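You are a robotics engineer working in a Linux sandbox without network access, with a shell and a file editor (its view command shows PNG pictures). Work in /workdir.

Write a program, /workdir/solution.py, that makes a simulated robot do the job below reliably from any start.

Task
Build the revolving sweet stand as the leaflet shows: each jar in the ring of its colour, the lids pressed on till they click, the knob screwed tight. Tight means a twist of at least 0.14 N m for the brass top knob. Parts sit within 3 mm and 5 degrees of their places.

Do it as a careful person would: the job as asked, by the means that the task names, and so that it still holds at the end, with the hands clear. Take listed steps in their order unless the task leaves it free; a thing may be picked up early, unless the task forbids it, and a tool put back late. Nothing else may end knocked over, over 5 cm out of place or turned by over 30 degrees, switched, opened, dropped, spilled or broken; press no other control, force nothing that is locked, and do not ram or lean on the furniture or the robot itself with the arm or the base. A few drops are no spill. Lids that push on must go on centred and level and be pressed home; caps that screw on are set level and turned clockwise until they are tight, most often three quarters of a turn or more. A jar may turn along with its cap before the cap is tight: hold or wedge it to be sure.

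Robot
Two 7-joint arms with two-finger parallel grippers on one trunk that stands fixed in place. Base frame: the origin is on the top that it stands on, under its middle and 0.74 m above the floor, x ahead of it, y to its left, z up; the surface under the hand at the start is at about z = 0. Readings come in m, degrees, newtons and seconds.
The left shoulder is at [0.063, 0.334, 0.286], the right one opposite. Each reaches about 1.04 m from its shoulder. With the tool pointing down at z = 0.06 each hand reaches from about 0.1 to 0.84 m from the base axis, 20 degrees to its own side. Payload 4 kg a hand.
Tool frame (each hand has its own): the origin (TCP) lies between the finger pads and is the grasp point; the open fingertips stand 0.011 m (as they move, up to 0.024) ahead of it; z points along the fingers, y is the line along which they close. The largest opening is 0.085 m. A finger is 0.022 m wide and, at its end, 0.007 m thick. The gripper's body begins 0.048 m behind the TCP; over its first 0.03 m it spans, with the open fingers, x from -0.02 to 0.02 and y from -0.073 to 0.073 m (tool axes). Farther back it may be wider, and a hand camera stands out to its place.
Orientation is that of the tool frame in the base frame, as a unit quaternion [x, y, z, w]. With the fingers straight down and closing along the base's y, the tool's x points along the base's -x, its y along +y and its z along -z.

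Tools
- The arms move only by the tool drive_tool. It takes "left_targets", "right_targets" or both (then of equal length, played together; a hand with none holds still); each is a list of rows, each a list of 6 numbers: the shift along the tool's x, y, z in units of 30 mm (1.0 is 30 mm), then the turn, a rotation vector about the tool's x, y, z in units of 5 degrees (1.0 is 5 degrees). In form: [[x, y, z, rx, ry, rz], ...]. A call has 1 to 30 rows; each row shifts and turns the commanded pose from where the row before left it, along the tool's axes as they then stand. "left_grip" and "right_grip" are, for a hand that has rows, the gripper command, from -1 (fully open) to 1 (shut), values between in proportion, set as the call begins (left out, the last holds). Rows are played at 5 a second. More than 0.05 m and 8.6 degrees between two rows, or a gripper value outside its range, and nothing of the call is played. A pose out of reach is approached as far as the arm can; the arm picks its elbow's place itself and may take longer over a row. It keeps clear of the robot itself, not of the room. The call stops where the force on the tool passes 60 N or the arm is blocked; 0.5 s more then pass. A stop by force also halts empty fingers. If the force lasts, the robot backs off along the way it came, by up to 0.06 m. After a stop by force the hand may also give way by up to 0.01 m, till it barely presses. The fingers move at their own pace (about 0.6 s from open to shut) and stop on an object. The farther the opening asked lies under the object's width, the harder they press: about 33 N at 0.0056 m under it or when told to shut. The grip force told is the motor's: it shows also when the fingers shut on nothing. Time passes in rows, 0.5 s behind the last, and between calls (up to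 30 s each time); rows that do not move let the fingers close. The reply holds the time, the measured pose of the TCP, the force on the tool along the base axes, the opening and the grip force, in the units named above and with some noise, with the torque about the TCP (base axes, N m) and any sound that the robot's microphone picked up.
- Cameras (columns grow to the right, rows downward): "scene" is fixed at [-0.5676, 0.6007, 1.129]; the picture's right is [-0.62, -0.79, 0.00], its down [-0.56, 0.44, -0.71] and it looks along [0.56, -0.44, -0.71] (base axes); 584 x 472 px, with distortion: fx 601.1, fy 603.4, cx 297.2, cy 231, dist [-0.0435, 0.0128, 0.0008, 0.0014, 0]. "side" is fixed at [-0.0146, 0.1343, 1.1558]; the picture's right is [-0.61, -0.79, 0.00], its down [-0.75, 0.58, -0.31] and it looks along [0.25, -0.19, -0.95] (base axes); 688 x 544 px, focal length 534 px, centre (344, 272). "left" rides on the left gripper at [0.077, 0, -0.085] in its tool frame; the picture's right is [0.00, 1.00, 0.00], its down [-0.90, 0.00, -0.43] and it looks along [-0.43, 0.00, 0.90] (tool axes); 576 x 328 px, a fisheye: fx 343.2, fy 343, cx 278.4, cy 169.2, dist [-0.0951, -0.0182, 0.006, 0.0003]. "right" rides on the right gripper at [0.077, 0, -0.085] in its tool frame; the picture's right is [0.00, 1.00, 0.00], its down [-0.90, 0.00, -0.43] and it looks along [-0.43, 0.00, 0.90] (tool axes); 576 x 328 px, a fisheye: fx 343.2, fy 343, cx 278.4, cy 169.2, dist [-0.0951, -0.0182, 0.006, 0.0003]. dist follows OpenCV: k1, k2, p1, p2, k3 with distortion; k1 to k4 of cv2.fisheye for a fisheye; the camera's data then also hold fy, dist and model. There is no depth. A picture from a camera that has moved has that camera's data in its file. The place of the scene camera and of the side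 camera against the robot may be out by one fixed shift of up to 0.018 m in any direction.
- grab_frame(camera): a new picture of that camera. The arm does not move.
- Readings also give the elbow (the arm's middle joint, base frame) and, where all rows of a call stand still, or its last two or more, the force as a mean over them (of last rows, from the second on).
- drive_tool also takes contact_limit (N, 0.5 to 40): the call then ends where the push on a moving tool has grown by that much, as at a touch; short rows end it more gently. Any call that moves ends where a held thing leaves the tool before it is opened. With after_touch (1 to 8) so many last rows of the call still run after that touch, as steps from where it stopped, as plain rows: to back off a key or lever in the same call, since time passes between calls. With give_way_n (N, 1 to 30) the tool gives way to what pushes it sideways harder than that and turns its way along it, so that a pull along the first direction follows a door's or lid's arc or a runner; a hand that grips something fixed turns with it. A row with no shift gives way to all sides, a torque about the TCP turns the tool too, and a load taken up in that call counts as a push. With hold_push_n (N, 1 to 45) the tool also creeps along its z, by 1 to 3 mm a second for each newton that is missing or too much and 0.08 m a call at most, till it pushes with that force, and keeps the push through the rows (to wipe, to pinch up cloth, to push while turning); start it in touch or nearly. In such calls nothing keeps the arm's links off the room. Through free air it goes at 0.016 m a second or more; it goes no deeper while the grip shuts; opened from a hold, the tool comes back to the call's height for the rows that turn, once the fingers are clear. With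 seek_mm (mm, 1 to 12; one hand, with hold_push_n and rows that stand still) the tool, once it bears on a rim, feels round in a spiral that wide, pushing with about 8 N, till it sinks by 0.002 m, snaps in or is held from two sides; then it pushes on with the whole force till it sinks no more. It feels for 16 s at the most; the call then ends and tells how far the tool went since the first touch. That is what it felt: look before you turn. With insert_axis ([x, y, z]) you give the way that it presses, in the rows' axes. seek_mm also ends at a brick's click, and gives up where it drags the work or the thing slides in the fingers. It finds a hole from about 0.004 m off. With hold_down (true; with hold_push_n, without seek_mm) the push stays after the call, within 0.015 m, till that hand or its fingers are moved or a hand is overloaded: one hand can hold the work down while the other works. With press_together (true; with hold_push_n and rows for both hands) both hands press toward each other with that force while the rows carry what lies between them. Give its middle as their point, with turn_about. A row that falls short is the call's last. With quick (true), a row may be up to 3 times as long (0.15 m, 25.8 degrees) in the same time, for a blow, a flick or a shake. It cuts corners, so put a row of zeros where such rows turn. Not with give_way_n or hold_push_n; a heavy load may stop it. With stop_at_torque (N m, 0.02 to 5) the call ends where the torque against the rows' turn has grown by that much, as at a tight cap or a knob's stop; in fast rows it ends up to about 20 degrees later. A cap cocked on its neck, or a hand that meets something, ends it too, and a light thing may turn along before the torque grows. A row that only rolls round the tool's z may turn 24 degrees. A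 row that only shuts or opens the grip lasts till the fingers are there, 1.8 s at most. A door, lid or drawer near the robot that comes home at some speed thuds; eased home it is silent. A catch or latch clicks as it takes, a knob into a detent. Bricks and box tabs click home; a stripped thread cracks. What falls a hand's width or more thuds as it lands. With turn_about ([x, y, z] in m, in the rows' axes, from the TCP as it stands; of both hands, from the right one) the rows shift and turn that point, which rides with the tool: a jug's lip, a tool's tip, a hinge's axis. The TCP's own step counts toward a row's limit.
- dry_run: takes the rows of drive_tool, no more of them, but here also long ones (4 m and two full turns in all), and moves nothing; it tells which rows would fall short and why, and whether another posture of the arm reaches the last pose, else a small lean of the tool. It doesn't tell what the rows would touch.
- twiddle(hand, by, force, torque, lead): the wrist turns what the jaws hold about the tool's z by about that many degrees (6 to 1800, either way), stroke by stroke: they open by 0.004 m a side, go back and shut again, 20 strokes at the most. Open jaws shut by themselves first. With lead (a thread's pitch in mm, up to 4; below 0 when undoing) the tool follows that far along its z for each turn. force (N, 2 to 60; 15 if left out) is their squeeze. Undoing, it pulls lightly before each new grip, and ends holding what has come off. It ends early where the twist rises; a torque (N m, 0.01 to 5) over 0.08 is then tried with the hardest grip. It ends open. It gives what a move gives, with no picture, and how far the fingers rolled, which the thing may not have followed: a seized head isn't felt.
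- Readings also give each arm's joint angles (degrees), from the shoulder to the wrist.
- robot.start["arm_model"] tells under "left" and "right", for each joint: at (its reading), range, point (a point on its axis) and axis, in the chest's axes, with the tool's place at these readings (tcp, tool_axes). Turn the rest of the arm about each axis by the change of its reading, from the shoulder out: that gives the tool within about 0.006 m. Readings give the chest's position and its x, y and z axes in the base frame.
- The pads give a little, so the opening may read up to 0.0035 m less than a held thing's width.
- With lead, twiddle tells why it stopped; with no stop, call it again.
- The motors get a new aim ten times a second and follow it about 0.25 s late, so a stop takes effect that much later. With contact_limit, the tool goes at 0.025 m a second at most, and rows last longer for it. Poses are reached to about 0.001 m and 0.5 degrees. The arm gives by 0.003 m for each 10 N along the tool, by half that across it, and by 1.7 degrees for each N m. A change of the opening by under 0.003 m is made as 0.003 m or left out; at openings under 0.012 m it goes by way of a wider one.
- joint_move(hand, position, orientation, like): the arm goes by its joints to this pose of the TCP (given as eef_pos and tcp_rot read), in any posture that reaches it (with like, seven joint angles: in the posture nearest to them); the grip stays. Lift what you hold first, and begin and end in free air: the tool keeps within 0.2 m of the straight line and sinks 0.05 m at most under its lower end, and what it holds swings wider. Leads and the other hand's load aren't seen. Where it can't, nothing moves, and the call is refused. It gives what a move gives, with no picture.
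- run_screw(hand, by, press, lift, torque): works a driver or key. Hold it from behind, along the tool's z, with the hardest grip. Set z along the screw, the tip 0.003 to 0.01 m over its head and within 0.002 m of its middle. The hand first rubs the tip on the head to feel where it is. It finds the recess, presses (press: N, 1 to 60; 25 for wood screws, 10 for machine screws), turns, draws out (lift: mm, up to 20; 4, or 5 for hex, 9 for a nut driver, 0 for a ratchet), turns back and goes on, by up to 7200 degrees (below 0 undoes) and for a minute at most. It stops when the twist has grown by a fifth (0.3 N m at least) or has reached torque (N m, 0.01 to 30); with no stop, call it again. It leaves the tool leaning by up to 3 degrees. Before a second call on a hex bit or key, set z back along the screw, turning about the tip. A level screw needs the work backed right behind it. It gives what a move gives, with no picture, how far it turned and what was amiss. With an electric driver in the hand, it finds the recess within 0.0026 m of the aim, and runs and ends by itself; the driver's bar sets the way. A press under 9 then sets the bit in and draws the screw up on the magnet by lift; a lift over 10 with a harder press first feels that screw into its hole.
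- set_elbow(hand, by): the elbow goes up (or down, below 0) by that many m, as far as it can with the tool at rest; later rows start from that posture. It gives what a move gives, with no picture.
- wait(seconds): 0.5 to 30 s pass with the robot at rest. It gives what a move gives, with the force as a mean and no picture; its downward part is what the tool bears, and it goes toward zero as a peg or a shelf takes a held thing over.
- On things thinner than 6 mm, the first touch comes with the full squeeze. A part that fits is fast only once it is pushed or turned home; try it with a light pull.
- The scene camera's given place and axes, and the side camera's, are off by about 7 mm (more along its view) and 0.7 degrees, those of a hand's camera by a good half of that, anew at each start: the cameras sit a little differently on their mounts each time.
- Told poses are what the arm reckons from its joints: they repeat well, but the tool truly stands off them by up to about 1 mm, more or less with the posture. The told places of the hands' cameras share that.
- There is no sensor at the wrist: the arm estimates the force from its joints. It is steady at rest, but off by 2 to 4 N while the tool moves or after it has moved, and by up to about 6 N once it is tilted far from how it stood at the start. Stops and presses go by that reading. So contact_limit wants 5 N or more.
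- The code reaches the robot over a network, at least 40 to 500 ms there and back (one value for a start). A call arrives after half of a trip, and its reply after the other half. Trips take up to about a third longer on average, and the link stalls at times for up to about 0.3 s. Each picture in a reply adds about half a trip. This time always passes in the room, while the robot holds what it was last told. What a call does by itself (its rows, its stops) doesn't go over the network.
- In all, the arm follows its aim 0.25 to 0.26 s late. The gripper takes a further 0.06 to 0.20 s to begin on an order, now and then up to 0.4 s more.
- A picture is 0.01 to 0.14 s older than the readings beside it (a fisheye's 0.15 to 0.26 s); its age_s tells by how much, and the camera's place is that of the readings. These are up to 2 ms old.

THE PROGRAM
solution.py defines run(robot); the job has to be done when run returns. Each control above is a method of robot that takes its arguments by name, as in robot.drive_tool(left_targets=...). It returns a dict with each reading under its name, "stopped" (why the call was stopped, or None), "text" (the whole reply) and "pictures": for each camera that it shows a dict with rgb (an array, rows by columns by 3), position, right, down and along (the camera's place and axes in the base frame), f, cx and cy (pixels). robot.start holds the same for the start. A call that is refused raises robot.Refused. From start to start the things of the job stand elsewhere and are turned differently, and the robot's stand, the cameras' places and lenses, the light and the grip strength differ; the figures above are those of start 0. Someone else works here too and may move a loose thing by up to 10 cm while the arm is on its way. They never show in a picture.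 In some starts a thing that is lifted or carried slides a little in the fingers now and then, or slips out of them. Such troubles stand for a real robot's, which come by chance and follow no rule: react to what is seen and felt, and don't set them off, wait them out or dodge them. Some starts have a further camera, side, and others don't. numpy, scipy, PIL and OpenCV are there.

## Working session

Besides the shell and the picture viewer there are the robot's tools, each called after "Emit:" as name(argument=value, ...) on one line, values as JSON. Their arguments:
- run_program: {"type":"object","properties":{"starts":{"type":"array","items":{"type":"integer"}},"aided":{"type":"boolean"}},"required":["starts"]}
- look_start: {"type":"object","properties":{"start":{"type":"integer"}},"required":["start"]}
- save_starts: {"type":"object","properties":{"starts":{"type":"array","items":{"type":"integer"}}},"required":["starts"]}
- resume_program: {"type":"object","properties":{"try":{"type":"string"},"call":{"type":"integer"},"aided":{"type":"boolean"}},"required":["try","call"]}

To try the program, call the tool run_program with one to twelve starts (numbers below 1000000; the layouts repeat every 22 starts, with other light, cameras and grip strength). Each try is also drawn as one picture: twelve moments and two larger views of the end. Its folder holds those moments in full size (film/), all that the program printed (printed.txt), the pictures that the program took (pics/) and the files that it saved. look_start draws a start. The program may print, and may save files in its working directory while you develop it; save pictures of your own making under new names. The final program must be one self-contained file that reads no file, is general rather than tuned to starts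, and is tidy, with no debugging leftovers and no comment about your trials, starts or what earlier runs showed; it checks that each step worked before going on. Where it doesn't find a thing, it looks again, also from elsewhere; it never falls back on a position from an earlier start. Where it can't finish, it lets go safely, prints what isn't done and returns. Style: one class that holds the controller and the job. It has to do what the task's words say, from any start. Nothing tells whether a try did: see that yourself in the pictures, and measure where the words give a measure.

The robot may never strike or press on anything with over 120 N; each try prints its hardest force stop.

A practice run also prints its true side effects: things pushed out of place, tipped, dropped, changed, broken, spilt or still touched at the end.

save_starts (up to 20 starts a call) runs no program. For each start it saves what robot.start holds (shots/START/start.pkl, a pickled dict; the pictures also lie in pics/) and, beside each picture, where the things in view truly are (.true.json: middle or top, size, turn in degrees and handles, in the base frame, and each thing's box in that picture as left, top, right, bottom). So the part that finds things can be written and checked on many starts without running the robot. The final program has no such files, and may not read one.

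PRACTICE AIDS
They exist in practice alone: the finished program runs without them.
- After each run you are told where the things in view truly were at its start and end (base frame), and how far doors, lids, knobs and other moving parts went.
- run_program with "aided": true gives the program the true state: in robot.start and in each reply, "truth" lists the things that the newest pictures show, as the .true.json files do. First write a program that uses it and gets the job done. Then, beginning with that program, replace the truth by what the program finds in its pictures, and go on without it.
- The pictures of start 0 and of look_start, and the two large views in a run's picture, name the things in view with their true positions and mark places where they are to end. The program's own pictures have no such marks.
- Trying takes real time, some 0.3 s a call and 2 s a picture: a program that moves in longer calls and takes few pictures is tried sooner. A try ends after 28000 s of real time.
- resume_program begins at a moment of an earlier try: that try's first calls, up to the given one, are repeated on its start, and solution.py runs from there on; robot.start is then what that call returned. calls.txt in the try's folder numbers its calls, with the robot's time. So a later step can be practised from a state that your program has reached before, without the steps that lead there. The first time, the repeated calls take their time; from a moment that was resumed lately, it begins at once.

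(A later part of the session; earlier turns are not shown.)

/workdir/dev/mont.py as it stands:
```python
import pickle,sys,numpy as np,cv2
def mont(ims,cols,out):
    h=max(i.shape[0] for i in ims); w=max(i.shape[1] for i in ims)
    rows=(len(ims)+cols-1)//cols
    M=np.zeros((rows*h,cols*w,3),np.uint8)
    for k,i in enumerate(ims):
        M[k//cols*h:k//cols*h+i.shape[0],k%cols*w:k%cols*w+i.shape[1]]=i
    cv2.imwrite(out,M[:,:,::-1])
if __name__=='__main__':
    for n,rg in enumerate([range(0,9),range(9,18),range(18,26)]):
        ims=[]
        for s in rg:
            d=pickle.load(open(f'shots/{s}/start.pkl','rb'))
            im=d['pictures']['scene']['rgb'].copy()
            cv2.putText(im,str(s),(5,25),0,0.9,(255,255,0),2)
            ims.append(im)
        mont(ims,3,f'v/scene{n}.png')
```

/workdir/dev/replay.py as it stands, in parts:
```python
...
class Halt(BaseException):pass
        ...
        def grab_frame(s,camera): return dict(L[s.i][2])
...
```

Emit:
run_program(starts=[47,49,52,56,57,59,60,61,63,64])

```text
start 47: the program ran to its end; ended at 793 s after 299 calls; force stops 0; side effects: none; picture: runs/017_start47/film.png
truly, at the start (base frame, m): sweet stand foot middle [0.186, -0.14, 0.091], turned -116.0 degrees; brass thrust washer middle [0.121, 0.235, 0.02], turned -90.0 degrees; sweet stand turntable middle [0.276, 0.086, 0.025], turned -91.0 degrees; red sweet jar middle [0.412, -0.363, 0.041], turned -29.0 degrees; green sweet jar middle [0.361, -0.235, 0.041], turned 137.0 degrees; yellow sweet jar middle [0.389, -0.12, 0.041], turned -36.0 degrees; brown sweet jar middle [0.27, -0.448, 0.041], turned 84.0 degrees; sweet stand sign middle [0.118, 0.012, 0.043], turned 120.0 degrees; sweet jar lid middle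 [0.231, -0.55, 0.014], turned 50.0 degrees; sweet jar lid middle [0.278, -0.331, 0.014], turned -128.0 degrees; sweet jar lid middle [0.35, -0.547, 0.014], turned -12.0 degrees; sweet jar lid middle [0.138, -0.441, 0.014], turned 40.0 degrees; brass top knob middle [0.196, 0.336, 0.011], turned 101.0 degrees; sweet stand leaflet middle [0.585, -0.175, 0.133], turned -90.0 degrees; peg board middle [0.196, 0.236, 0.023], turned -90.0 degrees
truly, at the end (base frame, m): sweet stand foot middle [0.186, -0.139, 0.091], turned -115.0 degrees; brass thrust washer middle [0.186, -0.139, 0.032], turned -101.0 degrees; sweet stand turntable middle [0.186, -0.139, 0.059], turned -126.0 degrees; red sweet jar middle [0.196, -0.203, 0.08], turned 19.0 degrees; green sweet jar middle [0.251, -0.13, 0.08], turned 170.0 degrees; yellow sweet jar middle [0.178, -0.076, 0.08], turned -7.0 degrees; brown sweet jar middle [0.123, -0.148, 0.08], turned 127.0 degrees; sweet stand sign middle [0.186, -0.139, 0.127], turned 123.0 degrees; sweet jar lid middle [0.178, -0.076, 0.127], turned 170.0 degrees; sweet jar lid middle [0.196, -0.203, 0.127], turned -137.0 degrees; sweet jar lid middle [0.123, -0.148, 0.127], turned 119.0 degrees; sweet jar lid middle [0.251, -0.13, 0.127], turned -172.0 degrees; brass top knob middle [0.186, -0.139, 0.181], turned 84.0 degrees
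The stand is built.

start 49: the program ran to its end; ended at 750 s after 264 calls; force stops 0; side effects: none; picture: runs/017_start49/film.png
truly, at the start (base frame, m): sweet stand foot middle [0.601, 0.096, 0.091], turned 59.0 degrees; brass thrust washer middle [0.21, -0.065, 0.02], turned 0.0 degrees; sweet stand turntable middle [0.366, 0.036, 0.025], turned -1.0 degrees; red sweet jar middle [0.502, -0.158, 0.041], turned -99.0 degrees; green sweet jar middle [0.876, -0.149, 0.041], turned 133.0 degrees; yellow sweet jar middle [0.77, 0.07, 0.041], turned -79.0 degrees; brown sweet jar middle [0.644, -0.099, 0.041], turned 129.0 degrees; sweet stand sign middle [0.219, 0.244, 0.043], turned 45.0 degrees; sweet jar lid middle [0.391, -0.154, 0.014], turned 33.0 degrees; sweet jar lid middle [0.665, -0.189, 0.014], turned -161.0 degrees; sweet jar lid middle [0.761, -0.132, 0.014], turned 132.0 degrees; sweet jar lid middle [0.849, 0.271, 0.014], turned -34.0 degrees; brass top knob middle [0.135, -0.072, 0.011], turned 10.0 degrees; sweet stand leaflet middle [0.533, 0.338, 0.133], turned 0.0 degrees; peg board middle [0.21, 0.01, 0.023], turned 0.0 degrees
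truly, at the end (base frame, m): sweet stand foot middle [0.602, 0.096, 0.091], turned 59.0 degrees; brass thrust washer middle [0.602, 0.096, 0.032], turned 35.0 degrees; sweet stand turntable middle [0.601, 0.095, 0.059], turned -17.0 degrees; red sweet jar middle [0.658, 0.126, 0.08], turned -90.0 degrees; green sweet jar middle [0.571, 0.152, 0.08], turned 136.0 degrees; yellow sweet jar middle [0.545, 0.065, 0.08], turned -99.0 degrees; brown sweet jar middle [0.631, 0.039, 0.08], turned 137.0 degrees; sweet stand sign middle [0.601, 0.095, 0.127], turned 11.0 degrees; sweet jar lid middle [0.658, 0.126, 0.127], turned 63.0 degrees; sweet jar lid middle [0.545, 0.065, 0.127], turned -133.0 degrees; sweet jar lid middle [0.631, 0.039, 0.127], turned 144.0 degrees; sweet jar lid middle [0.571, 0.152, 0.127], turned -33.0 degrees; brass top knob middle [0.602, 0.096, 0.181], turned 69.0 degrees
The stand is built.

start 52: the program ran to its end; ended at 756 s after 259 calls; force stops 0; side effects: none; picture: runs/017_start52/film.png
truly, at the start (base frame, m): sweet stand foot middle [0.21, 0.156, 0.091], turned -54.0 degrees; brass thrust washer middle [0.174, 0.64, 0.02], turned -94.0 degrees; sweet stand turntable middle [0.345, 0.423, 0.025], turned -90.0 degrees; red sweet jar middle [0.371, 0.202, 0.041], turned 116.0 degrees; green sweet jar middle [0.13, -0.2, 0.041], turned -92.0 degrees; yellow sweet jar middle [0.435, 0.06, 0.041], turned 132.0 degrees; brown sweet jar middle [0.394, -0.269, 0.041], turned 26.0 degrees; sweet stand sign middle [0.552, 0.58, 0.043], turned -24.0 degrees; sweet jar lid middle [0.355, -0.165, 0.014], turned -91.0 degrees; sweet jar lid middle [0.319, -0.003, 0.014], turned 54.0 degrees; sweet jar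 lid middle [0.202, -0.018, 0.014], turned -156.0 degrees; sweet jar lid middle [0.249, -0.205, 0.014], turned -127.0 degrees; brass top knob middle [0.602, 0.412, 0.011], turned 7.0 degrees; sweet stand leaflet middle [0.621, 0.116, 0.133], turned -83.0 degrees; peg board middle [0.249, 0.635, 0.023], turned -94.0 degrees
truly, at the end (base frame, m): sweet stand foot middle [0.21, 0.156, 0.091], turned -54.0 degrees; brass thrust washer middle [0.211, 0.156, 0.032], turned 146.0 degrees; sweet stand turntable middle [0.21, 0.156, 0.059], turned -90.0 degrees; red sweet jar middle [0.256, 0.11, 0.08], turned 85.0 degrees; green sweet jar middle [0.256, 0.2, 0.08], turned -102.0 degrees; yellow sweet jar middle [0.166, 0.202, 0.08], turned 161.0 degrees; brown sweet jar middle [0.166, 0.111, 0.08], turned 115.0 degrees; sweet stand sign middle [0.211, 0.156, 0.127], turned -100.0 degrees; sweet jar lid middle [0.256, 0.2, 0.127], turned -46.0 degrees; sweet jar lid middle [0.166, 0.111, 0.127], turned 85.0 degrees; sweet jar lid middle [0.256, 0.11, 0.127], turned -142.0 degrees; sweet jar lid middle [0.166, 0.202, 0.127], turned 173.0 degrees; brass top knob middle [0.21, 0.156, 0.181], turned -52.0 degrees
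The stand is built.

start 56: the program ran to its end; ended at 714 s after 263 calls; force stops 0; side effects: none; picture: runs/017_start56/film.png
truly, at the start (base frame, m): sweet stand foot middle [0.149, 0.129, 0.091], turned -89.0 degrees; brass thrust washer middle [0.235, 0.29, 0.02], turned -90.0 degrees; sweet stand turntable middle [0.36, 0.127, 0.025], turned -85.0 degrees; red sweet jar middle [0.331, -0.071, 0.041], turned 107.0 degrees; green sweet jar middle [0.141, -0.181, 0.041], turned -12.0 degrees; yellow sweet jar middle [0.458, -0.329, 0.041], turned 151.0 degrees; brown sweet jar middle [0.419, -0.164, 0.041], turned -100.0 degrees; sweet stand sign middle [0.303, 0.387, 0.043], turned 172.0 degrees; sweet jar lid middle [0.312, -0.185, 0.014], turned -96.0 degrees; sweet jar lid middle [0.299, -0.292, 0.014], turned -148.0 degrees; sweet jar lid middle [0.145, -0.021, 0.014], turned -84.0 degrees; sweet jar lid middle [0.292, -0.406, 0.014], turned -178.0 degrees; brass top knob middle [0.393, 0.3, 0.021], turned 95.0 degrees; sweet stand leaflet middle [0.635, -0.106, 0.133], turned -90.0 degrees; peg board middle [0.31, 0.29, 0.023], turned -90.0 degrees
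truly, at the end (base frame, m): sweet stand foot middle [0.15, 0.131, 0.091], turned -88.0 degrees; brass thrust washer middle [0.15, 0.131, 0.032], turned -106.0 degrees; sweet stand turntable middle [0.15, 0.131, 0.059], turned -119.0 degrees; red sweet jar middle [0.168, 0.068, 0.08], turned 87.0 degrees; green sweet jar middle [0.212, 0.149, 0.08], turned 13.0 degrees; yellow sweet jar middle [0.133, 0.193, 0.08], turned -109.0 degrees; brown sweet jar middle [0.088, 0.112, 0.08], turned 10.0 degrees; sweet stand sign middle [0.15, 0.13, 0.127], turned 91.0 degrees; sweet jar lid middle [0.212, 0.149, 0.127], turned -87.0 degrees; sweet jar lid middle [0.088, 0.112, 0.127], turned -105.0 degrees; sweet jar lid middle [0.168, 0.068, 0.127], turned -76.0 degrees; sweet jar lid middle [0.133, 0.193, 0.127], turned -122.0 degrees; brass top knob middle [0.15, 0.131, 0.181], turned 36.0 degrees
The stand is built.

start 57: the program ran to its end; ended at 655 s after 239 calls; force stops 0; side effects: none; picture: runs/017_start57/film.png
truly, at the start (base frame, m): sweet stand foot middle [0.27, 0.015, 0.091], turned -95.0 degrees; brass thrust washer middle [0.204, 0.381, 0.02], turned -80.0 degrees; sweet stand turntable middle [0.32, 0.224, 0.025], turned -89.0 degrees; red sweet jar middle [0.29, -0.125, 0.041], turned 127.0 degrees; green sweet jar middle [0.399, -0.249, 0.041], turned -27.0 degrees; yellow sweet jar middle [0.287, -0.271, 0.041], turned 131.0 degrees; brown sweet jar middle [0.318, -0.421, 0.041], turned 90.0 degrees; sweet stand sign middle [0.085, 0.153, 0.043], turned 54.0 degrees; sweet jar lid middle [0.405, -0.13, 0.014], turned -151.0 degrees; sweet jar lid middle [0.116, -0.01, 0.014], turned -171.0 degrees; sweet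 jar lid middle [-0.021, -0.241, 0.014], turned -40.0 degrees; sweet jar lid middle [0.175, -0.159, 0.014], turned -96.0 degrees; brass top knob middle [0.165, 0.229, 0.011], turned -5.0 degrees; sweet stand leaflet middle [0.572, -0.112, 0.133], turned -86.0 degrees
truly, at the end (base frame, m): sweet stand foot middle [0.269, 0.015, 0.091], turned -95.0 degrees; brass thrust washer middle [0.269, 0.015, 0.032], turned -156.0 degrees; sweet stand turntable middle [0.269, 0.015, 0.059], turned -129.0 degrees; red sweet jar middle [0.275, -0.049, 0.08], turned 122.0 degrees; green sweet jar middle [0.333, 0.022, 0.08], turned 10.0 degrees; yellow sweet jar middle [0.263, 0.078, 0.08], turned 175.0 degrees; brown sweet jar middle [0.205, 0.01, 0.08], turned -137.0 degrees; sweet stand sign middle [0.269, 0.015, 0.127], turned 23.0 degrees; sweet jar lid middle [0.333, 0.022, 0.127], turned -153.0 degrees; sweet jar lid middle [0.205, 0.01, 0.127], turned -158.0 degrees; sweet jar lid middle [0.263, 0.078, 0.127], turned -67.0 degrees; sweet jar lid middle [0.275, -0.049, 0.127], turned -82.0 degrees; brass top knob middle [0.269, 0.015, 0.181], turned -20.0 degrees
The stand is built.

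start 59: the program ran to its end; ended at 799 s after 275 calls; force stops 0; side effects: none; picture: runs/017_start59/film.png
truly, at the start (base frame, m): sweet stand foot middle [0.393, -0.036, 0.091], turned 89.0 degrees; brass thrust washer middle [0.889, 0.168, 0.02], turned -171.0 degrees; sweet stand turntable middle [0.636, 0.012, 0.025], turned -74.0 degrees; red sweet jar middle [0.34, 0.23, 0.041], turned -13.0 degrees; green sweet jar middle [0.456, 0.095, 0.041], turned 151.0 degrees; yellow sweet jar middle [0.48, -0.174, 0.041], turned -88.0 degrees; brown sweet jar middle [0.183, 0.167, 0.041], turned 116.0 degrees; sweet stand sign middle [0.944, -0.122, 0.043], turned 137.0 degrees; sweet jar lid middle [0.129, -0.188, 0.014], turned -149.0 degrees; sweet jar lid middle [0.256, -0.002, 0.014], turned 114.0 degrees; sweet jar lid middle [0.39, -0.159, 0.014], turned -74.0 degrees; sweet jar lid middle [0.064, -0.078, 0.014], turned 100.0 degrees; brass top knob middle [0.753, -0.168, 0.011], turned -150.0 degrees; sweet stand leaflet middle [0.504, -0.328, 0.133], turned 176.0 degrees
truly, at the end (base frame, m): sweet stand foot middle [0.391, -0.036, 0.091], turned 89.0 degrees; brass thrust washer middle [0.391, -0.035, 0.032], turned -149.0 degrees; sweet stand turntable middle [0.39, -0.035, 0.059], turned -92.0 degrees; red sweet jar middle [0.435, -0.083, 0.08], turned -44.0 degrees; green sweet jar middle [0.438, 0.009, 0.08], turned 149.0 degrees; yellow sweet jar middle [0.347, 0.012, 0.08], turned -60.0 degrees; brown sweet jar middle [0.343, -0.079, 0.08], turned 69.0 degrees; sweet stand sign middle [0.391, -0.035, 0.127], turned 134.0 degrees; sweet jar lid middle [0.343, -0.079, 0.127], turned -121.0 degrees; sweet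 jar lid middle [0.347, 0.012, 0.127], turned 98.0 degrees; sweet jar lid middle [0.435, -0.083, 0.127], turned -59.0 degrees; sweet jar lid middle [0.438, 0.009, 0.127], turned 174.0 degrees; brass top knob middle [0.391, -0.036, 0.181], turned -149.0 degrees
The stand is built.

start 60: the program ran to its end; ended at 748 s after 264 calls; force stops 0; side effects: none; picture: runs/017_start60/film.png
truly, at the start (base frame, m): sweet stand foot middle [0.283, 0.122, 0.091], turned -91.0 degrees; brass thrust washer middle [0.251, 0.481, 0.02], turned -91.0 degrees; sweet stand turntable middle [0.402, 0.319, 0.025], turned -90.0 degrees; red sweet jar middle [0.111, 0.07, 0.041], turned 117.0 degrees; green sweet jar middle [0.222, -0.138, 0.041], turned -119.0 degrees; yellow sweet jar middle [0.443, 0.155, 0.041], turned 80.0 degrees; brown sweet jar middle [0.443, 0.013, 0.041], turned -89.0 degrees; sweet stand sign middle [0.407, 0.583, 0.043], turned -7.0 degrees; sweet jar lid middle [0.393, -0.128, 0.014], turned -55.0 degrees; sweet jar lid middle [0.063, -0.178, 0.014], turned -15.0 degrees; sweet jar lid middle [0.336, -0.031, 0.014], turned 72.0 degrees; sweet jar lid middle [0.48, -0.273, 0.014], turned -18.0 degrees; brass top knob middle [0.252, 0.296, 0.011], turned -14.0 degrees; sweet stand leaflet middle [0.621, 0.051, 0.133], turned -92.0 degrees; peg board middle [0.326, 0.479, 0.023], turned -91.0 degrees
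truly, at the end (base frame, m): sweet stand foot middle [0.283, 0.121, 0.091], turned -90.0 degrees; brass thrust washer middle [0.284, 0.121, 0.032], turned -137.0 degrees; sweet stand turntable middle [0.284, 0.121, 0.059], turned -77.0 degrees; red sweet jar middle [0.338, 0.086, 0.08], turned 89.0 degrees; green sweet jar middle [0.317, 0.176, 0.08], turned -73.0 degrees; yellow sweet jar middle [0.229, 0.155, 0.08], turned 83.0 degrees; brown sweet jar middle [0.25, 0.066, 0.08], turned -57.0 degrees; sweet stand sign middle [0.284, 0.121, 0.127], turned -79.0 degrees; sweet jar lid middle [0.338, 0.086, 0.127], turned -28.0 degrees; sweet jar lid middle [0.317, 0.176, 0.127], turned 42.0 degrees; sweet jar lid middle [0.25, 0.066, 0.127], turned 72.0 degrees; sweet jar lid middle [0.229, 0.155, 0.127], turned 42.0 degrees; brass top knob middle [0.283, 0.121, 0.181], turned -43.0 degrees
The stand is built.

start 61: the program ran to its end; ended at 635 s after 237 calls; force stops 0; side effects: none; picture: runs/017_start61/film.png
truly, at the start (base frame, m): sweet stand foot middle [0.311, -0.008, 0.091], turned -88.0 degrees; brass thrust washer middle [0.235, 0.39, 0.02], turned -90.0 degrees; sweet stand turntable middle [0.273, 0.239, 0.025], turned -88.0 degrees; red sweet jar middle [0.488, -0.335, 0.041], turned -85.0 degrees; green sweet jar middle [0.465, -0.059, 0.041], turned 72.0 degrees; yellow sweet jar middle [0.448, 0.131, 0.041], turned 30.0 degrees; brown sweet jar middle [0.138, -0.184, 0.041], turned -136.0 degrees; sweet stand sign middle [0.334, 0.494, 0.043], turned -91.0 degrees; sweet jar lid middle [0.136, 0.035, 0.014], turned 114.0 degrees; sweet jar lid middle [0.328, -0.277, 0.014], turned -81.0 degrees; sweet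 jar lid middle [0.296, -0.426, 0.014], turned 70.0 degrees; sweet jar lid middle [0.436, -0.169, 0.014], turned -170.0 degrees; brass top knob middle [0.516, 0.369, 0.011], turned -151.0 degrees; sweet stand leaflet middle [0.623, 0.026, 0.133], turned -93.0 degrees; peg board middle [0.31, 0.39, 0.023], turned -90.0 degrees
truly, at the end (base frame, m): sweet stand foot middle [0.311, -0.008, 0.091], turned -88.0 degrees; brass thrust washer middle [0.312, -0.008, 0.032], turned -167.0 degrees; sweet stand turntable middle [0.311, -0.008, 0.059], turned -133.0 degrees; red sweet jar middle [0.315, -0.072, 0.08], turned -44.0 degrees; green sweet jar middle [0.375, -0.004, 0.08], turned 68.0 degrees; yellow sweet jar middle [0.308, 0.056, 0.08], turned 12.0 degrees; brown sweet jar middle [0.246, -0.01, 0.08], turned -124.0 degrees; sweet stand sign middle [0.312, -0.008, 0.127], turned 175.0 degrees; sweet jar lid middle [0.308, 0.056, 0.127], turned 99.0 degrees; sweet jar lid middle [0.315, -0.072, 0.127], turned -67.0 degrees; sweet jar lid middle [0.246, -0.01, 0.127], turned 145.0 degrees; sweet jar lid middle [0.375, -0.004, 0.127], turned -174.0 degrees; brass top knob middle [0.311, -0.008, 0.181], turned 148.0 degrees
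The stand is built.

start 63: the program ran to its end; ended at 842 s after 299 calls; force stops 0; side effects: none; picture: runs/017_start63/film.png
truly, at the start (base frame, m): sweet stand foot middle [0.248, -0.144, 0.091], turned -16.0 degrees; brass thrust washer middle [0.256, 0.261, 0.02], turned -93.0 degrees; sweet stand turntable middle [0.2, 0.083, 0.025], turned -101.0 degrees; red sweet jar middle [0.411, -0.136, 0.041], turned -11.0 degrees; green sweet jar middle [0.227, -0.324, 0.041], turned -159.0 degrees; yellow sweet jar middle [0.557, -0.414, 0.041], turned 10.0 degrees; brown sweet jar middle [0.334, -0.339, 0.041], turned 39.0 degrees; sweet stand sign middle [0.53, 0.154, 0.043], turned 137.0 degrees; sweet jar lid middle [0.406, -0.236, 0.014], turned 148.0 degrees; sweet jar lid middle [0.103, -0.215, 0.014], turned 35.0 degrees; sweet jar lid middle [0.191, -0.448, 0.014], turned 79.0 degrees; sweet jar lid middle [0.426, -0.449, 0.014], turned 79.0 degrees; brass top knob middle [0.288, 0.352, 0.011], turned 170.0 degrees; sweet stand leaflet middle [0.604, -0.145, 0.133], turned -96.0 degrees; peg board middle [0.331, 0.257, 0.023], turned -93.0 degrees
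truly, at the end (base frame, m): sweet stand foot middle [0.247, -0.145, 0.091], turned -16.0 degrees; brass thrust washer middle [0.248, -0.144, 0.032], turned -117.0 degrees; sweet stand turntable middle [0.247, -0.145, 0.059], turned -128.0 degrees; red sweet jar middle [0.256, -0.209, 0.08], turned 22.0 degrees; green sweet jar middle [0.312, -0.138, 0.08], turned -127.0 degrees; yellow sweet jar middle [0.24, -0.081, 0.08], turned 161.0 degrees; brown sweet jar middle [0.184, -0.154, 0.08], turned 55.0 degrees; sweet stand sign middle [0.247, -0.145, 0.127], turned -104.0 degrees; sweet jar lid middle [0.312, -0.138, 0.127], turned 162.0 degrees; sweet jar lid middle [0.184, -0.154, 0.127], turned 50.0 degrees; sweet jar lid middle [0.256, -0.209, 0.127], turned 79.0 degrees; sweet jar lid middle [0.24, -0.081, 0.127], turned 137.0 degrees; brass top knob middle [0.247, -0.145, 0.181], turned 139.0 degrees
The stand is built.

start 64: the program ran to its end; ended at 915 s after 298 calls; force stops 0; side effects: none; picture: runs/017_start64/film.png
truly, at the start (base frame, m): sweet stand foot middle [0.357, 0.101, 0.091], turned -124.0 degrees; brass thrust washer middle [0.126, 0.495, 0.02], turned -69.0 degrees; sweet stand turntable middle [0.29, 0.324, 0.025], turned -90.0 degrees; red sweet jar middle [0.046, -0.143, 0.041], turned 178.0 degrees; green sweet jar middle [0.122, -0.079, 0.041], turned -177.0 degrees; yellow sweet jar middle [0.388, -0.072, 0.041], turned 47.0 degrees; brown sweet jar middle [0.218, -0.06, 0.041], turned 149.0 degrees; sweet stand sign middle [0.458, 0.279, 0.043], turned 57.0 degrees; sweet jar lid middle [0.406, -0.323, 0.014], turned 74.0 degrees; sweet jar lid middle [0.206, 0.106, 0.014], turned 74.0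 degrees; sweet jar lid middle [0.167, -0.173, 0.014], turned -62.0 degrees; sweet jar lid middle [0.324, -0.169, 0.014], turned 177.0 degrees; brass top knob middle [0.365, 0.539, 0.011], turned 0.0 degrees; sweet stand leaflet middle [0.612, 0.109, 0.133], turned -91.0 degrees; peg board middle [0.196, 0.522, 0.023], turned -69.0 degrees
truly, at the end (base frame, m): sweet stand foot middle [0.358, 0.1, 0.091], turned -123.0 degrees; brass thrust washer middle [0.358, 0.1, 0.032], turned -171.0 degrees; sweet stand turntable middle [0.357, 0.1, 0.059], turned -100.0 degrees; red sweet jar middle [0.393, 0.048, 0.08], turned 168.0 degrees; green sweet jar middle [0.41, 0.138, 0.08], turned -128.0 degrees; yellow sweet jar middle [0.321, 0.152, 0.08], turned 61.0 degrees; brown sweet jar middle [0.305, 0.064, 0.08], turned 155.0 degrees; sweet stand sign middle [0.357, 0.1, 0.127], turned 1.0 degrees; sweet jar lid middle [0.41, 0.138, 0.127], turned 121.0 degrees; sweet jar lid middle [0.321, 0.152, 0.127], turned 64.0 degrees; sweet jar lid middle [0.393, 0.048, 0.127], turned -20.0 degrees; sweet jar lid middle [0.305, 0.064, 0.127], turned -162.0 degrees; brass top knob middle [0.358, 0.1, 0.181], turned -75.0 degrees
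The stand is built.
```

```bash
cd /workdir; cmp solution.py /tmp/solution_017.py && echo same; ls runs/017_start47 | head -20; ls runs/017_start47/film | head -20; sed -n 1,6p runs/017_start47/calls.txt | cut -c1-260; grep -n "twiddle" runs/017_start47/calls.txt | cut -c1-330; grep -c -i "snap\|click" runs/017_start*/calls.txt; cat dev/m.py
```

```text
same
calls.txt
film
film.png
pics
printed.txt
solution.py
00_0s.png
01_34s.png
02_68s.png
03_100s.png
04_127s.png
05_160s.png
06_187s.png
07_299s.png
08_426s.png
09_528s.png
10_658s.png
11_793s.png
1 1.4 s drive_tool
2 4.3 s joint_move
3 4.5 s grab_frame
4 10.1 s joint_move
5 10.3 s grab_frame
6 12.6 s joint_move
93:93 236.4 s twiddle
94:94 267.6 s twiddle
95:95 299.2 s twiddle
96:96 330.8 s twiddle
97:97 362.4 s twiddle
98:98 403.5 s twiddle
99:99 415.0 s twiddle
runs/017_start47/calls.txt:0
runs/017_start49/calls.txt:0
runs/017_start52/calls.txt:0
runs/017_start56/calls.txt:0
runs/017_start57/calls.txt:0
runs/017_start59/calls.txt:0
runs/017_start60/calls.txt:0
runs/017_start61/calls.txt:0
runs/017_start63/calls.txt:0
runs/017_start64/calls.txt:0
import sys,cv2,numpy as np,glob
sys.path.insert(0,'/workdir/dev')
from mont import mont
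# usage: m.py out cols scale rot files...
out,cols,sc,rot=sys.argv[1],int(sys.argv[2]),float(sys.argv[3]),int(sys.argv[4])
ims=[]
for f in sys.argv[5:]:
    i=cv2.imread(f)[:,:,::-1]
    if rot: i=i[::-1,::-1]
    i=cv2.resize(i,None,fx=sc,fy=sc,interpolation=cv2.INTER_CUBIC if sc>1 else cv2.INTER_AREA).copy()
    cv2.putText(i,f.split('/')[-1][:-4],(3,14),0,0.45,(0,0,255),1)
    ims.append(i)
mont(ims,cols,out)
```

View /workdir/runs/017_start64/film.png

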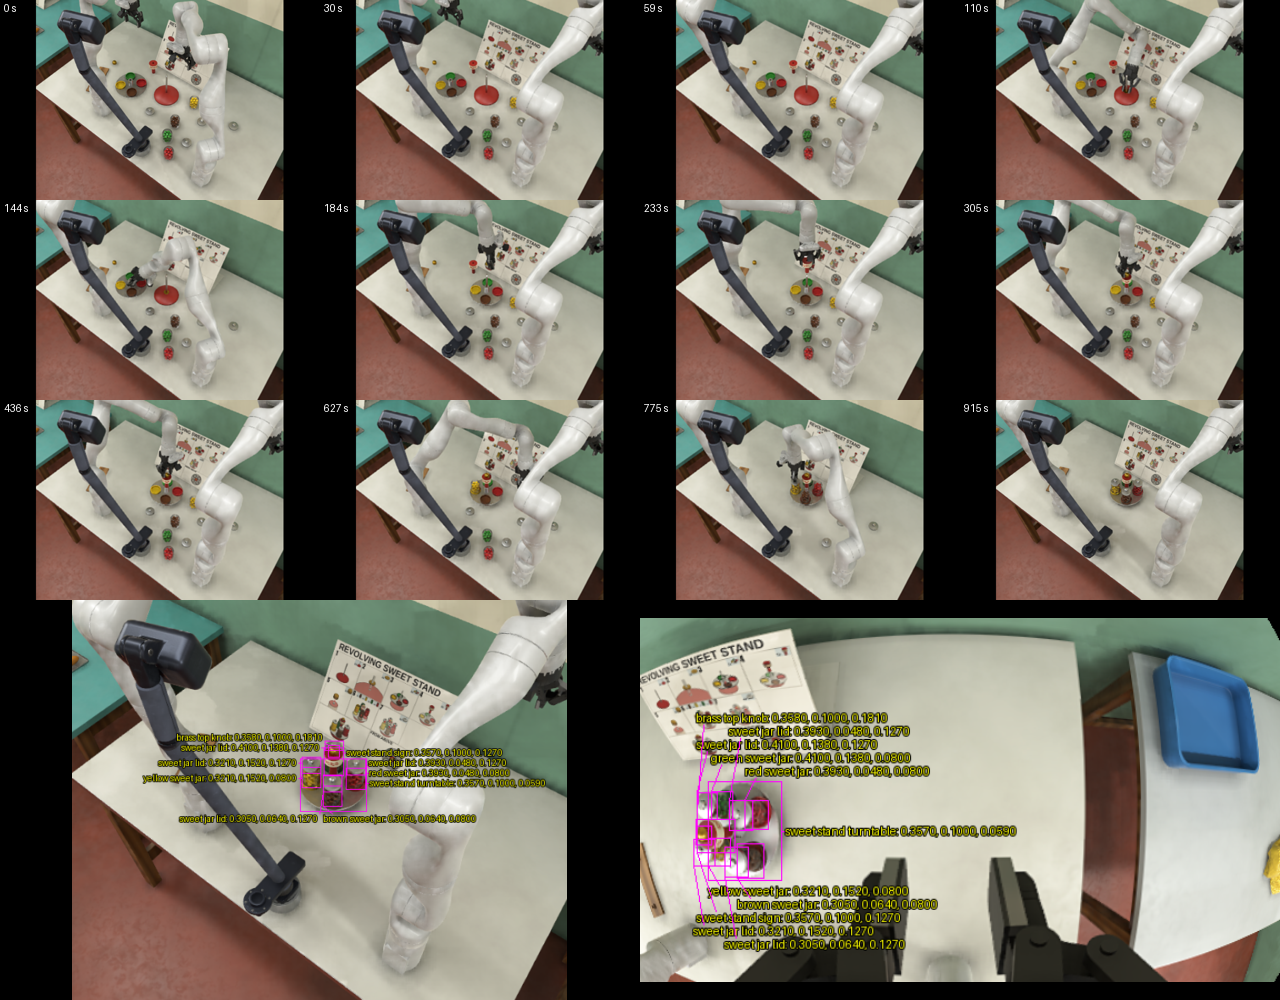

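```bash
cd /workdir; cat > /tmp/chk.py <<'EOF'
import numpy as np
# start: foot xy, turntable xy+yaw, red, green, yellow, brown  (true end places as told by run 017)
E={47:((.186,-.139),(.186,-.139,-126),(.196,-.203),(.251,-.13),(.178,-.076),(.123,-.148)),
49:((.602,.096),(.601,.095,-17),(.658,.126),(.571,.152),(.545,.065),(.631,.039)),
52:((.21,.156),(.21,.156,-90),(.256,.11),(.256,.2),(.166,.202),(.166,.111)),
56:((.15,.131),(.15,.131,-119),(.168,.068),(.212,.149),(.133,.193),(.088,.112)),
57:((.269,.015),(.269,.015,-129),(.275,-.049),(.333,.022),(.263,.078),(.205,.01)),
59:((.391,-.036),(.39,-.035,-92),(.435,-.083),(.438,.009),(.347,.012),(.343,-.079)),
60:((.283,.121),(.284,.121,-77),(.338,.086),(.317,.176),(.229,.155),(.25,.066)),
61:((.311,-.008),(.311,-.008,-133),(.315,-.072),(.375,-.004),(.308,.056),(.246,-.01)),
63:((.247,-.145),(.247,-.145,-128),(.256,-.209),(.312,-.138),(.24,-.081),(.184,-.154)),
64:((.358,.1),(.357,.1,-100),(.393,.048),(.41,.138),(.321,.152),(.305,.064))}
for s,(f,t,*J) in E.items():
    a=np.radians(t[2]+45+90*np.arange(4)); ring=np.array(t[:2])+.064*np.c_[np.cos(a),np.sin(a)]
    C=[l.split() for l in open(f'/workdir/runs/017_start{s}/calls.txt')]
    seq=''.join({'drive_tool':'d','joint_move':'j','grab_frame':'G','twiddle':'T'}[c[3]] for c in C)
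    print(s,'jar-to-own-ring mm',(np.linalg.norm(ring-J,axis=1)*1e3).round(1),'twiddles',seq.count('T'))
    import re
    print('   ',re.sub(r'(d+|j+|T+)',lambda m:m.group(0)[0]+(str(len(m.group(0))) if m.group(0)[0]!='j' else ''),seq))
EOF
python3 /tmp/chk.py; ls runs/017_start47/pics | head -5; cat runs/017_start47/pics/$(ls runs/017_start47/pics | grep json | sed -n 6p) | tr -d ' \n' | cut -c1-500
```

```text
47 jar-to-own-ring mm [0.8 2.1 2.  1. ] twiddles 7
    d1jGjGjGjGjGjGjGjGjGjGjGjGjd2Gd5Gd4jGjd2Gd5GGd5jGjd2Gd5Gd4jGjd2Gd5Gd2T7d2jGjd2Gd5Gd4jGjd2Gd5Gd4jGjd2Gd5GGd4jGjd2GGd9jd2Gd5Gd4jGjd2Gd5Gd6jGjd2Gd9jd2Gd6jGjGjGjd2Gd5Gd6jGjd2Gd5Gd5jGjd2GGGGd1jd2Gd5GGd6jGj
49 jar-to-own-ring mm [1.1 0.5 0.5 0.5] twiddles 7
    d2jGjGjGjGjGjGjGjGjGjGjGjd2Gd5Gd4jGjd2Gd5GGd5jGjd2Gd5Gd4jGjd2Gd5Gd2T7d2jGjd2Gd5Gd4jGjd2Gd5Gd4jGjd2Gd5Gd4jGjd2Gd5GGd5jGjd2Gd5Gd6jGjd2Gd5Gd6jGjd2Gd9jd2Gd5Gd6jGjd2Gd5Gd5jGj
52 jar-to-own-ring mm [1.1 1.5 1.5 1.3] twiddles 7
    d1jGjGjGjGjGjGjGjGjGjGjGjd2Gd5Gd6jGjd2Gd5GGd5jGjd2Gd5Gd4jGjd2Gd5Gd2T7d2jGjd2Gd5Gd4jGjd2Gd5Gd4jGjd2Gd6jGjGjGjd2Gd5Gd4jGjd2Gd5Gd4jGjd2Gd5Gd6jGjd2Gd5Gd5jGjd2Gd5Gd6jGjd2Gd5GGd5jGj
56 jar-to-own-ring mm [1.5 0.6 0.8 1.4] twiddles 8
    d2jGjGjGjGjGjGjGjGjGjGjGjd2Gd5Gd6jGjd2Gd5GGd5jGjd2Gd5Gd4jGjd2Gd5Gd2T8d2jGjd2Gd5Gd4jGjd2Gd5Gd4jGjd2Gd5Gd4jGjd2Gd5Gd4jGjd2Gd5Gd6jGjd2Gd5Gd6jGjd2Gd5GGd6jGjd2Gd6jGjGjGjd2Gd5Gd6jGj
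57 jar-to-own-ring mm [0.8 0.5 0.9 1.7] twiddles 7
    d2jGjGjGjGjGjGjGjGjGjGjGjd2Gd5Gd4jGjd2Gd5GGd5jGjd2Gd5Gd4jGjd2Gd5Gd2T7d2jGjd2Gd5Gd4jGjd2Gd5Gd4jGjd2Gd5Gd4jGjd2Gd5Gd4jGjd2Gd5GGd4jGjd2Gd5Gd6jGjd2Gd5Gd5jGjd2Gd5Gd4jGj
59 jar-to-own-ring mm [1.8 1.2 0.7 0.4] twiddles 7
    d2jGjGjGjGjGjGjGjGjGjGjGjd2Gd5Gd4jGjd2Gd9jd2Gd5GGd5jGjd2Gd5GGd4jGjd2Gd9jd2Gd5Gd2T7d2jGjd2GGGd1jd2Gd5Gd4jGjd2Gd5Gd4jGjd2Gd5Gd4jGjd2Gd5Gd4jGjd2Gd5Gd5jGjd2Gd5Gd5jGjd2Gd5Gd5jGjd2Gd5Gd5jGj
60 jar-to-own-ring mm [1.1 1.2 0.7 0.7] twiddles 7
    d1jGjGjGjGjGjGjGjGjGjGjGjd2Gd5Gd6jGjd2Gd5GGd5jGjd2Gd5Gd4jGjd2Gd1jd2Gd9jd2Gd5Gd2T7d2jGjd2Gd5Gd4jGjd2Gd5Gd4jGjd2Gd5Gd4jGjd2Gd5Gd4jGjd2Gd5Gd6jGjd2Gd5Gd6jGjd2Gd5Gd6jGjd2Gd5Gd5jGj
61 jar-to-own-ring mm [1.8 1.8 0.8 1.1] twiddles 7
    d2jGjGjGjGjGjGjGjGjGjGjGjd2Gd5Gd4jGjd2Gd5GGd5jGjd2Gd5Gd4jGjd2Gd5Gd2T7d2jGjd2Gd5Gd4jGjd2Gd5Gd4jGjd2Gd5Gd4jGjd2Gd5Gd4jGjd2Gd5Gd6jGjd2Gd5Gd6jGjd2Gd5Gd6jGjd2Gd5GGd5jGj
63 jar-to-own-ring mm [1.3 1.7 0.9 1.3] twiddles 8
    d2jGjGjGjGjGjGjGjGjGjGjGjd2Gd5Gd4jGjd2Gd5GGd5jGjd2Gd5jGjGjGjd2Gd9jGjGjGjd2Gd5Gd4jGjd2Gd9jd2Gd5Gd2T8d2jGjd2Gd5Gd4jGjd2Gd5Gd4jGjd2Gd5Gd4jGjd2Gd5Gd4jGjd2Gd5Gd5jGjd2Gd5Gd6jGjd2Gd5Gd6jGjd2Gd5Gd6jGj
64 jar-to-own-ring mm [0.8 1.4 0.8 0.8] twiddles 7
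    d2jGjGjGjGjGjGjGjGjGjGjGjd2Gd5Gd4jGjd2Gd5GGd5jGjd2Gd5jGjGjGjd2Gd5Gd4jGjd2Gd5Gd2T7d2jGjd2Gd5Gd4jGjd2Gd6jGjGjGjd2Gd9jGjGjGjd2Gd5Gd4jGjd2Gd5Gd4jGjd2Gd5Gd4jGjd2Gd5Gd5jGjd2Gd5Gd6jGjd2Gd5Gd6jGjd2Gd5Gd6jGj
000_left.json
000_left.png
000_right.json
000_right.png
000_scene.json
{"position":[0.6353,0.2274,0.6439],"right":[-0.1703,-0.9853,-0.0036],"down":[-0.9824,0.17,-0.0762],"along":[0.0757,-0.0094,-0.9971],"f":343.2,"cx":278.4,"cy":169.2,"fy":343.0,"dist":[-0.0951,-0.0182,0.006,0.0003],"model":"fisheye","age_s":0.172}
```

```bash
cd /workdir; python3 - <<'EOF'
import glob,cv2,numpy as np,sys
sys.path.insert(0,'dev')
from mont import mont
ims=[]
for s in (47,49,52,56,57,59,60,61,63,64):
    f=sorted(glob.glob(f'runs/017_start{s}/pics/*.png'))[-1]
    i=cv2.imread(f)[:,:,::-1]; h,w=i.shape[:2]
    i=cv2.resize(i[h//2-120:h//2+120,w//2-130:w//2+130],None,fx=1.2,fy=1.2,interpolation=cv2.INTER_CUBIC).copy()
    cv2.putText(i,str(s),(3,16),0,0.6,(0,0,255),2); ims.append(i)
mont(ims,5,'v/end17.png')
EOF
```

```text
(no output)
```

View /workdir/v/end17.png

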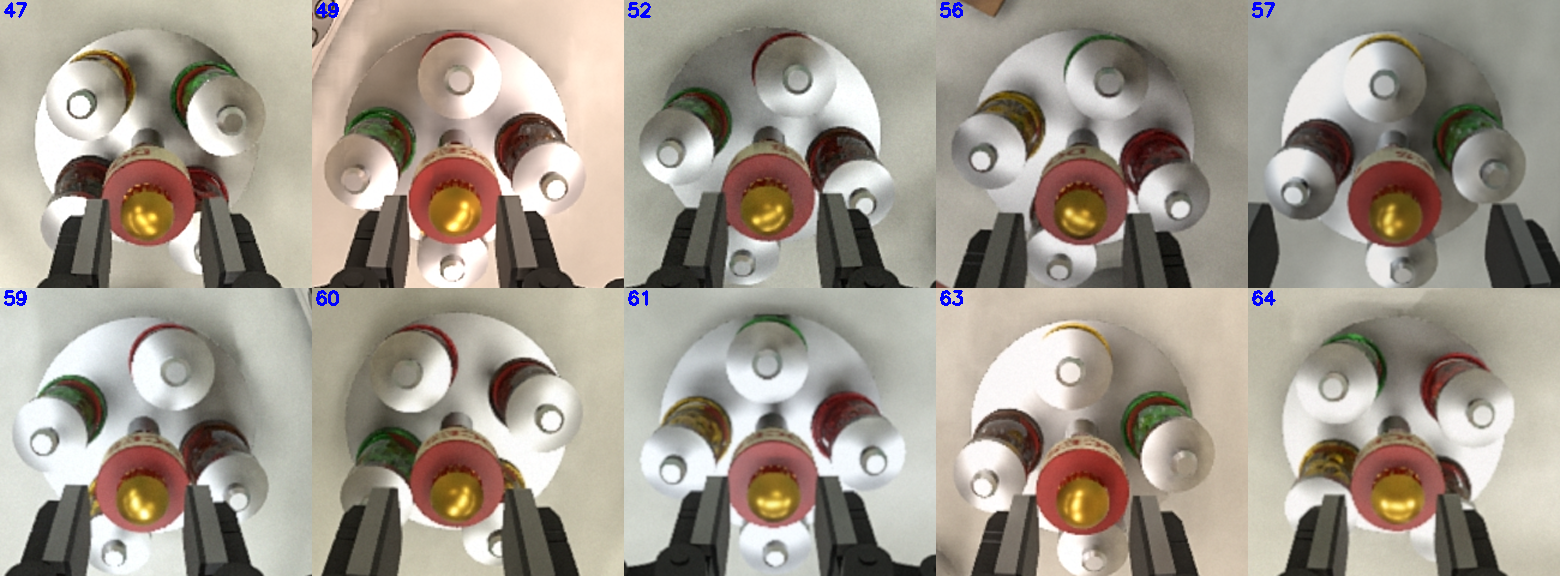

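```bash
cd /workdir; cat > /tmp/ev.py <<'EOF'
import glob,cv2,numpy as np,sys,re
sys.path.insert(0,'dev')
from mont import mont
ims=[]
for s in (47,52,56,63,64):
    C=[l.split() for l in open(f'runs/017_start{s}/calls.txt')]
    seq=''.join({'drive_tool':'d','joint_move':'j','grab_frame':'G','twiddle':'T'}[c[3]] for c in C)
    P=[f for f in sorted(glob.glob(f'runs/017_start{s}/pics/*.png')) if '/000_' not in f]
    G=[i for i,c in enumerate(seq) if c=='G']; assert len(P)==len(G),(len(P),len(G))
    for m in re.finditer(r'G(d{3,})j+Gj+Gj+G',seq):
        k=G.index(m.start())
        print(s,'look at call',m.start()+1,'then',len(m.group(1)),'drives; times',[C[i][1] for i in range(m.start(),m.start()+len(m.group(1))+1)])
        for j in (k,k+1,k+2,k+3):
            i=cv2.imread(P[j])[:,:,::-1]; h,w=i.shape[:2]
            i=i[h//2-105:h//2+105,w//2-150:w//2+150].copy()
            cv2.putText(i,f'{s} call {G[j]+1}',(3,16),0,0.55,(0,0,255),2); ims.append(i)
mont(ims,4,'v/ev17.png')
EOF
python3 /tmp/ev.py
```

```text
47 look at call 224 then 6 drives; times ['651.0', '652.5', '654.8', '656.0', '657.6', '658.8', '660.5']
52 look at call 139 then 6 drives; times ['518.7', '520.4', '522.8', '524.7', '526.5', '528.1', '529.9']
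56 look at call 232 then 6 drives; times ['656.9', '658.3', '660.5', '662.1', '663.4', '664.6', '666.4']
63 look at call 64 then 5 drives; times ['150.9', '152.5', '154.9', '156.5', '158.0', '160.4']
63 look at call 79 then 9 drives; times ['181.0', '182.6', '185.1', '186.9', '188.9', '192.5', '193.8', '196.2', '197.4', '199.5']
64 look at call 67 then 5 drives; times ['191.3', '193.3', '195.9', '198.1', '201.1', '202.9']
64 look at call 140 then 6 drives; times ['552.9', '554.9', '557.6', '559.7', '561.9', '563.7', '565.4']
64 look at call 157 then 9 drives; times ['591.5', '593.5', '596.2', '598.3', '600.5', '604.4', '606.4', '608.9', '610.5', '613.2']
```

View /workdir/v/ev17.png

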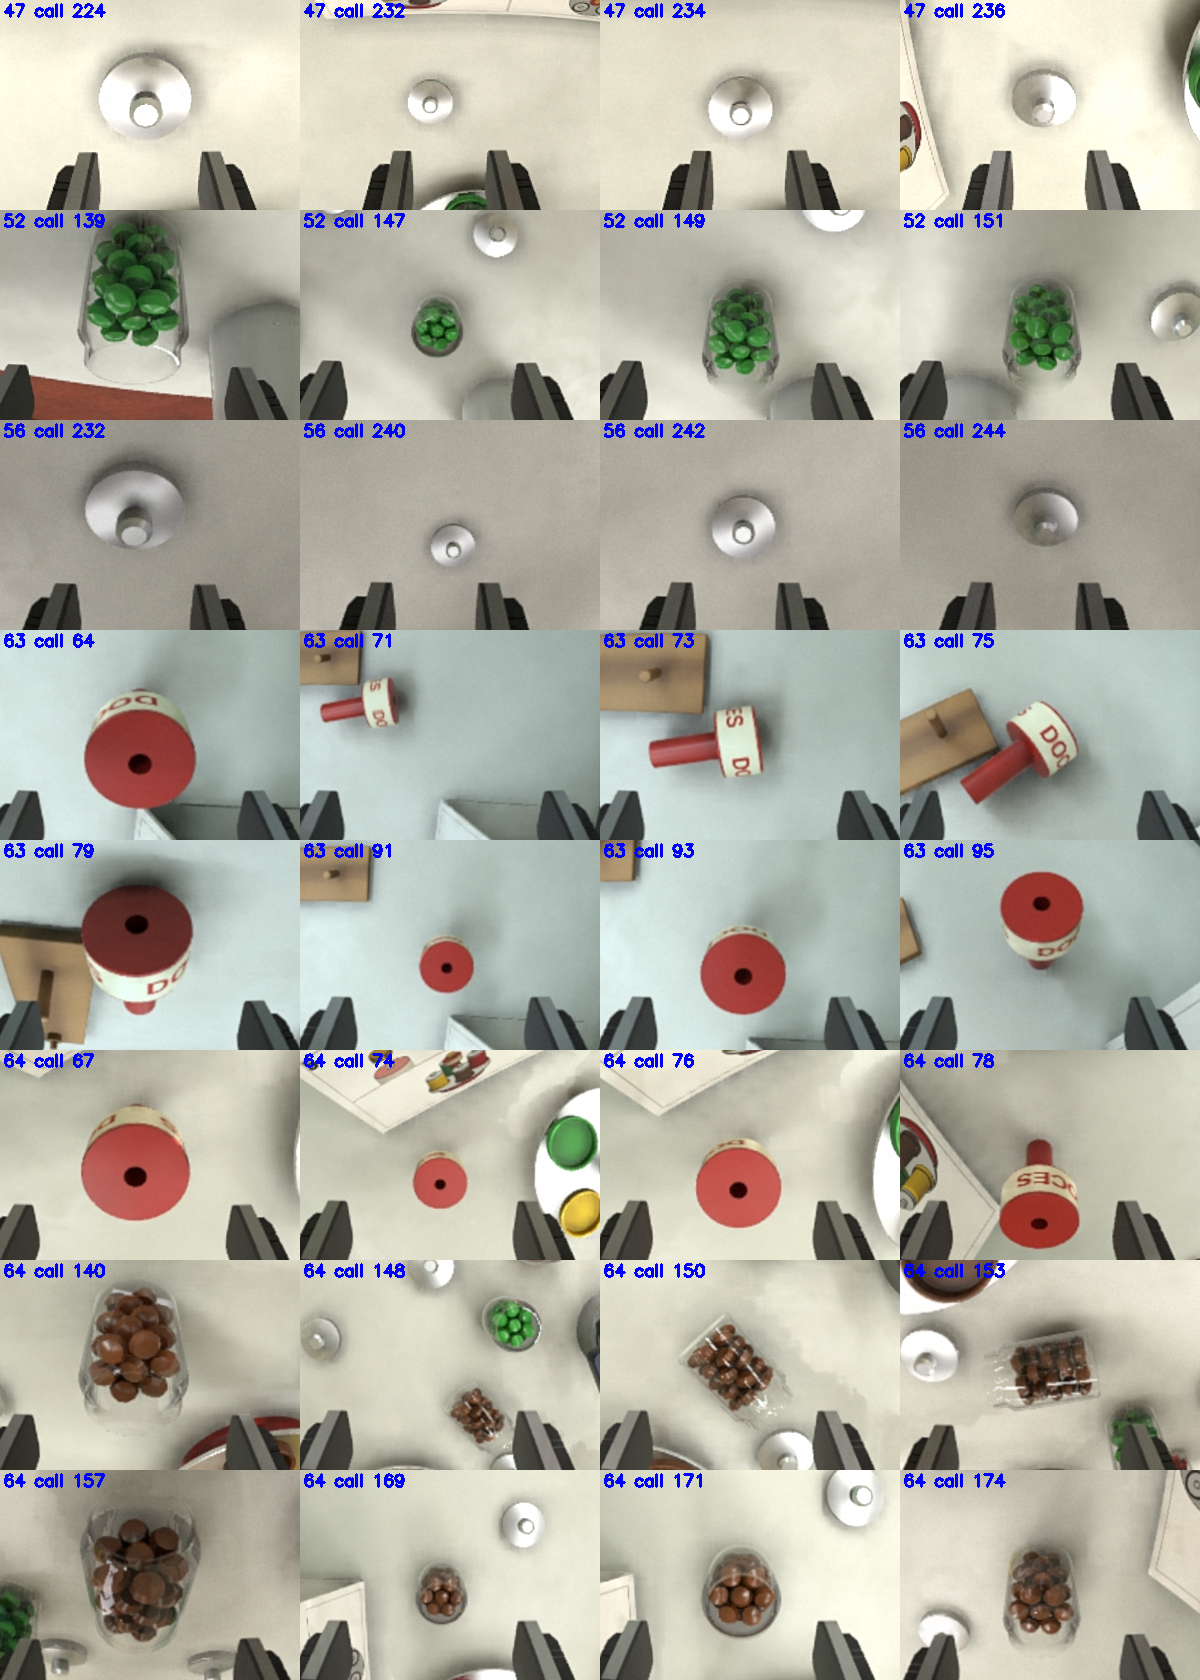

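```bash
cd /workdir; cp /tmp/solution_017.py dev/solution_017.py; cat > solution.py <<'EOF'
def run(robot):
    s = robot.start
    print({k: s.get(k) for k in ("clock", "stopped", "heard", "left_eef_pos", "left_opening", "left_finger_force",
                                 "right_eef_pos", "right_opening", "right_finger_force")})
    for hand in ("scene",):
        r = robot.grab_frame(camera=hand)
        print([(u["name"], u["centre"], u["tilt"]) for u in r.get("truth", []) if "sign" in u["name"]])
EOF
```

```text
(no output)
```

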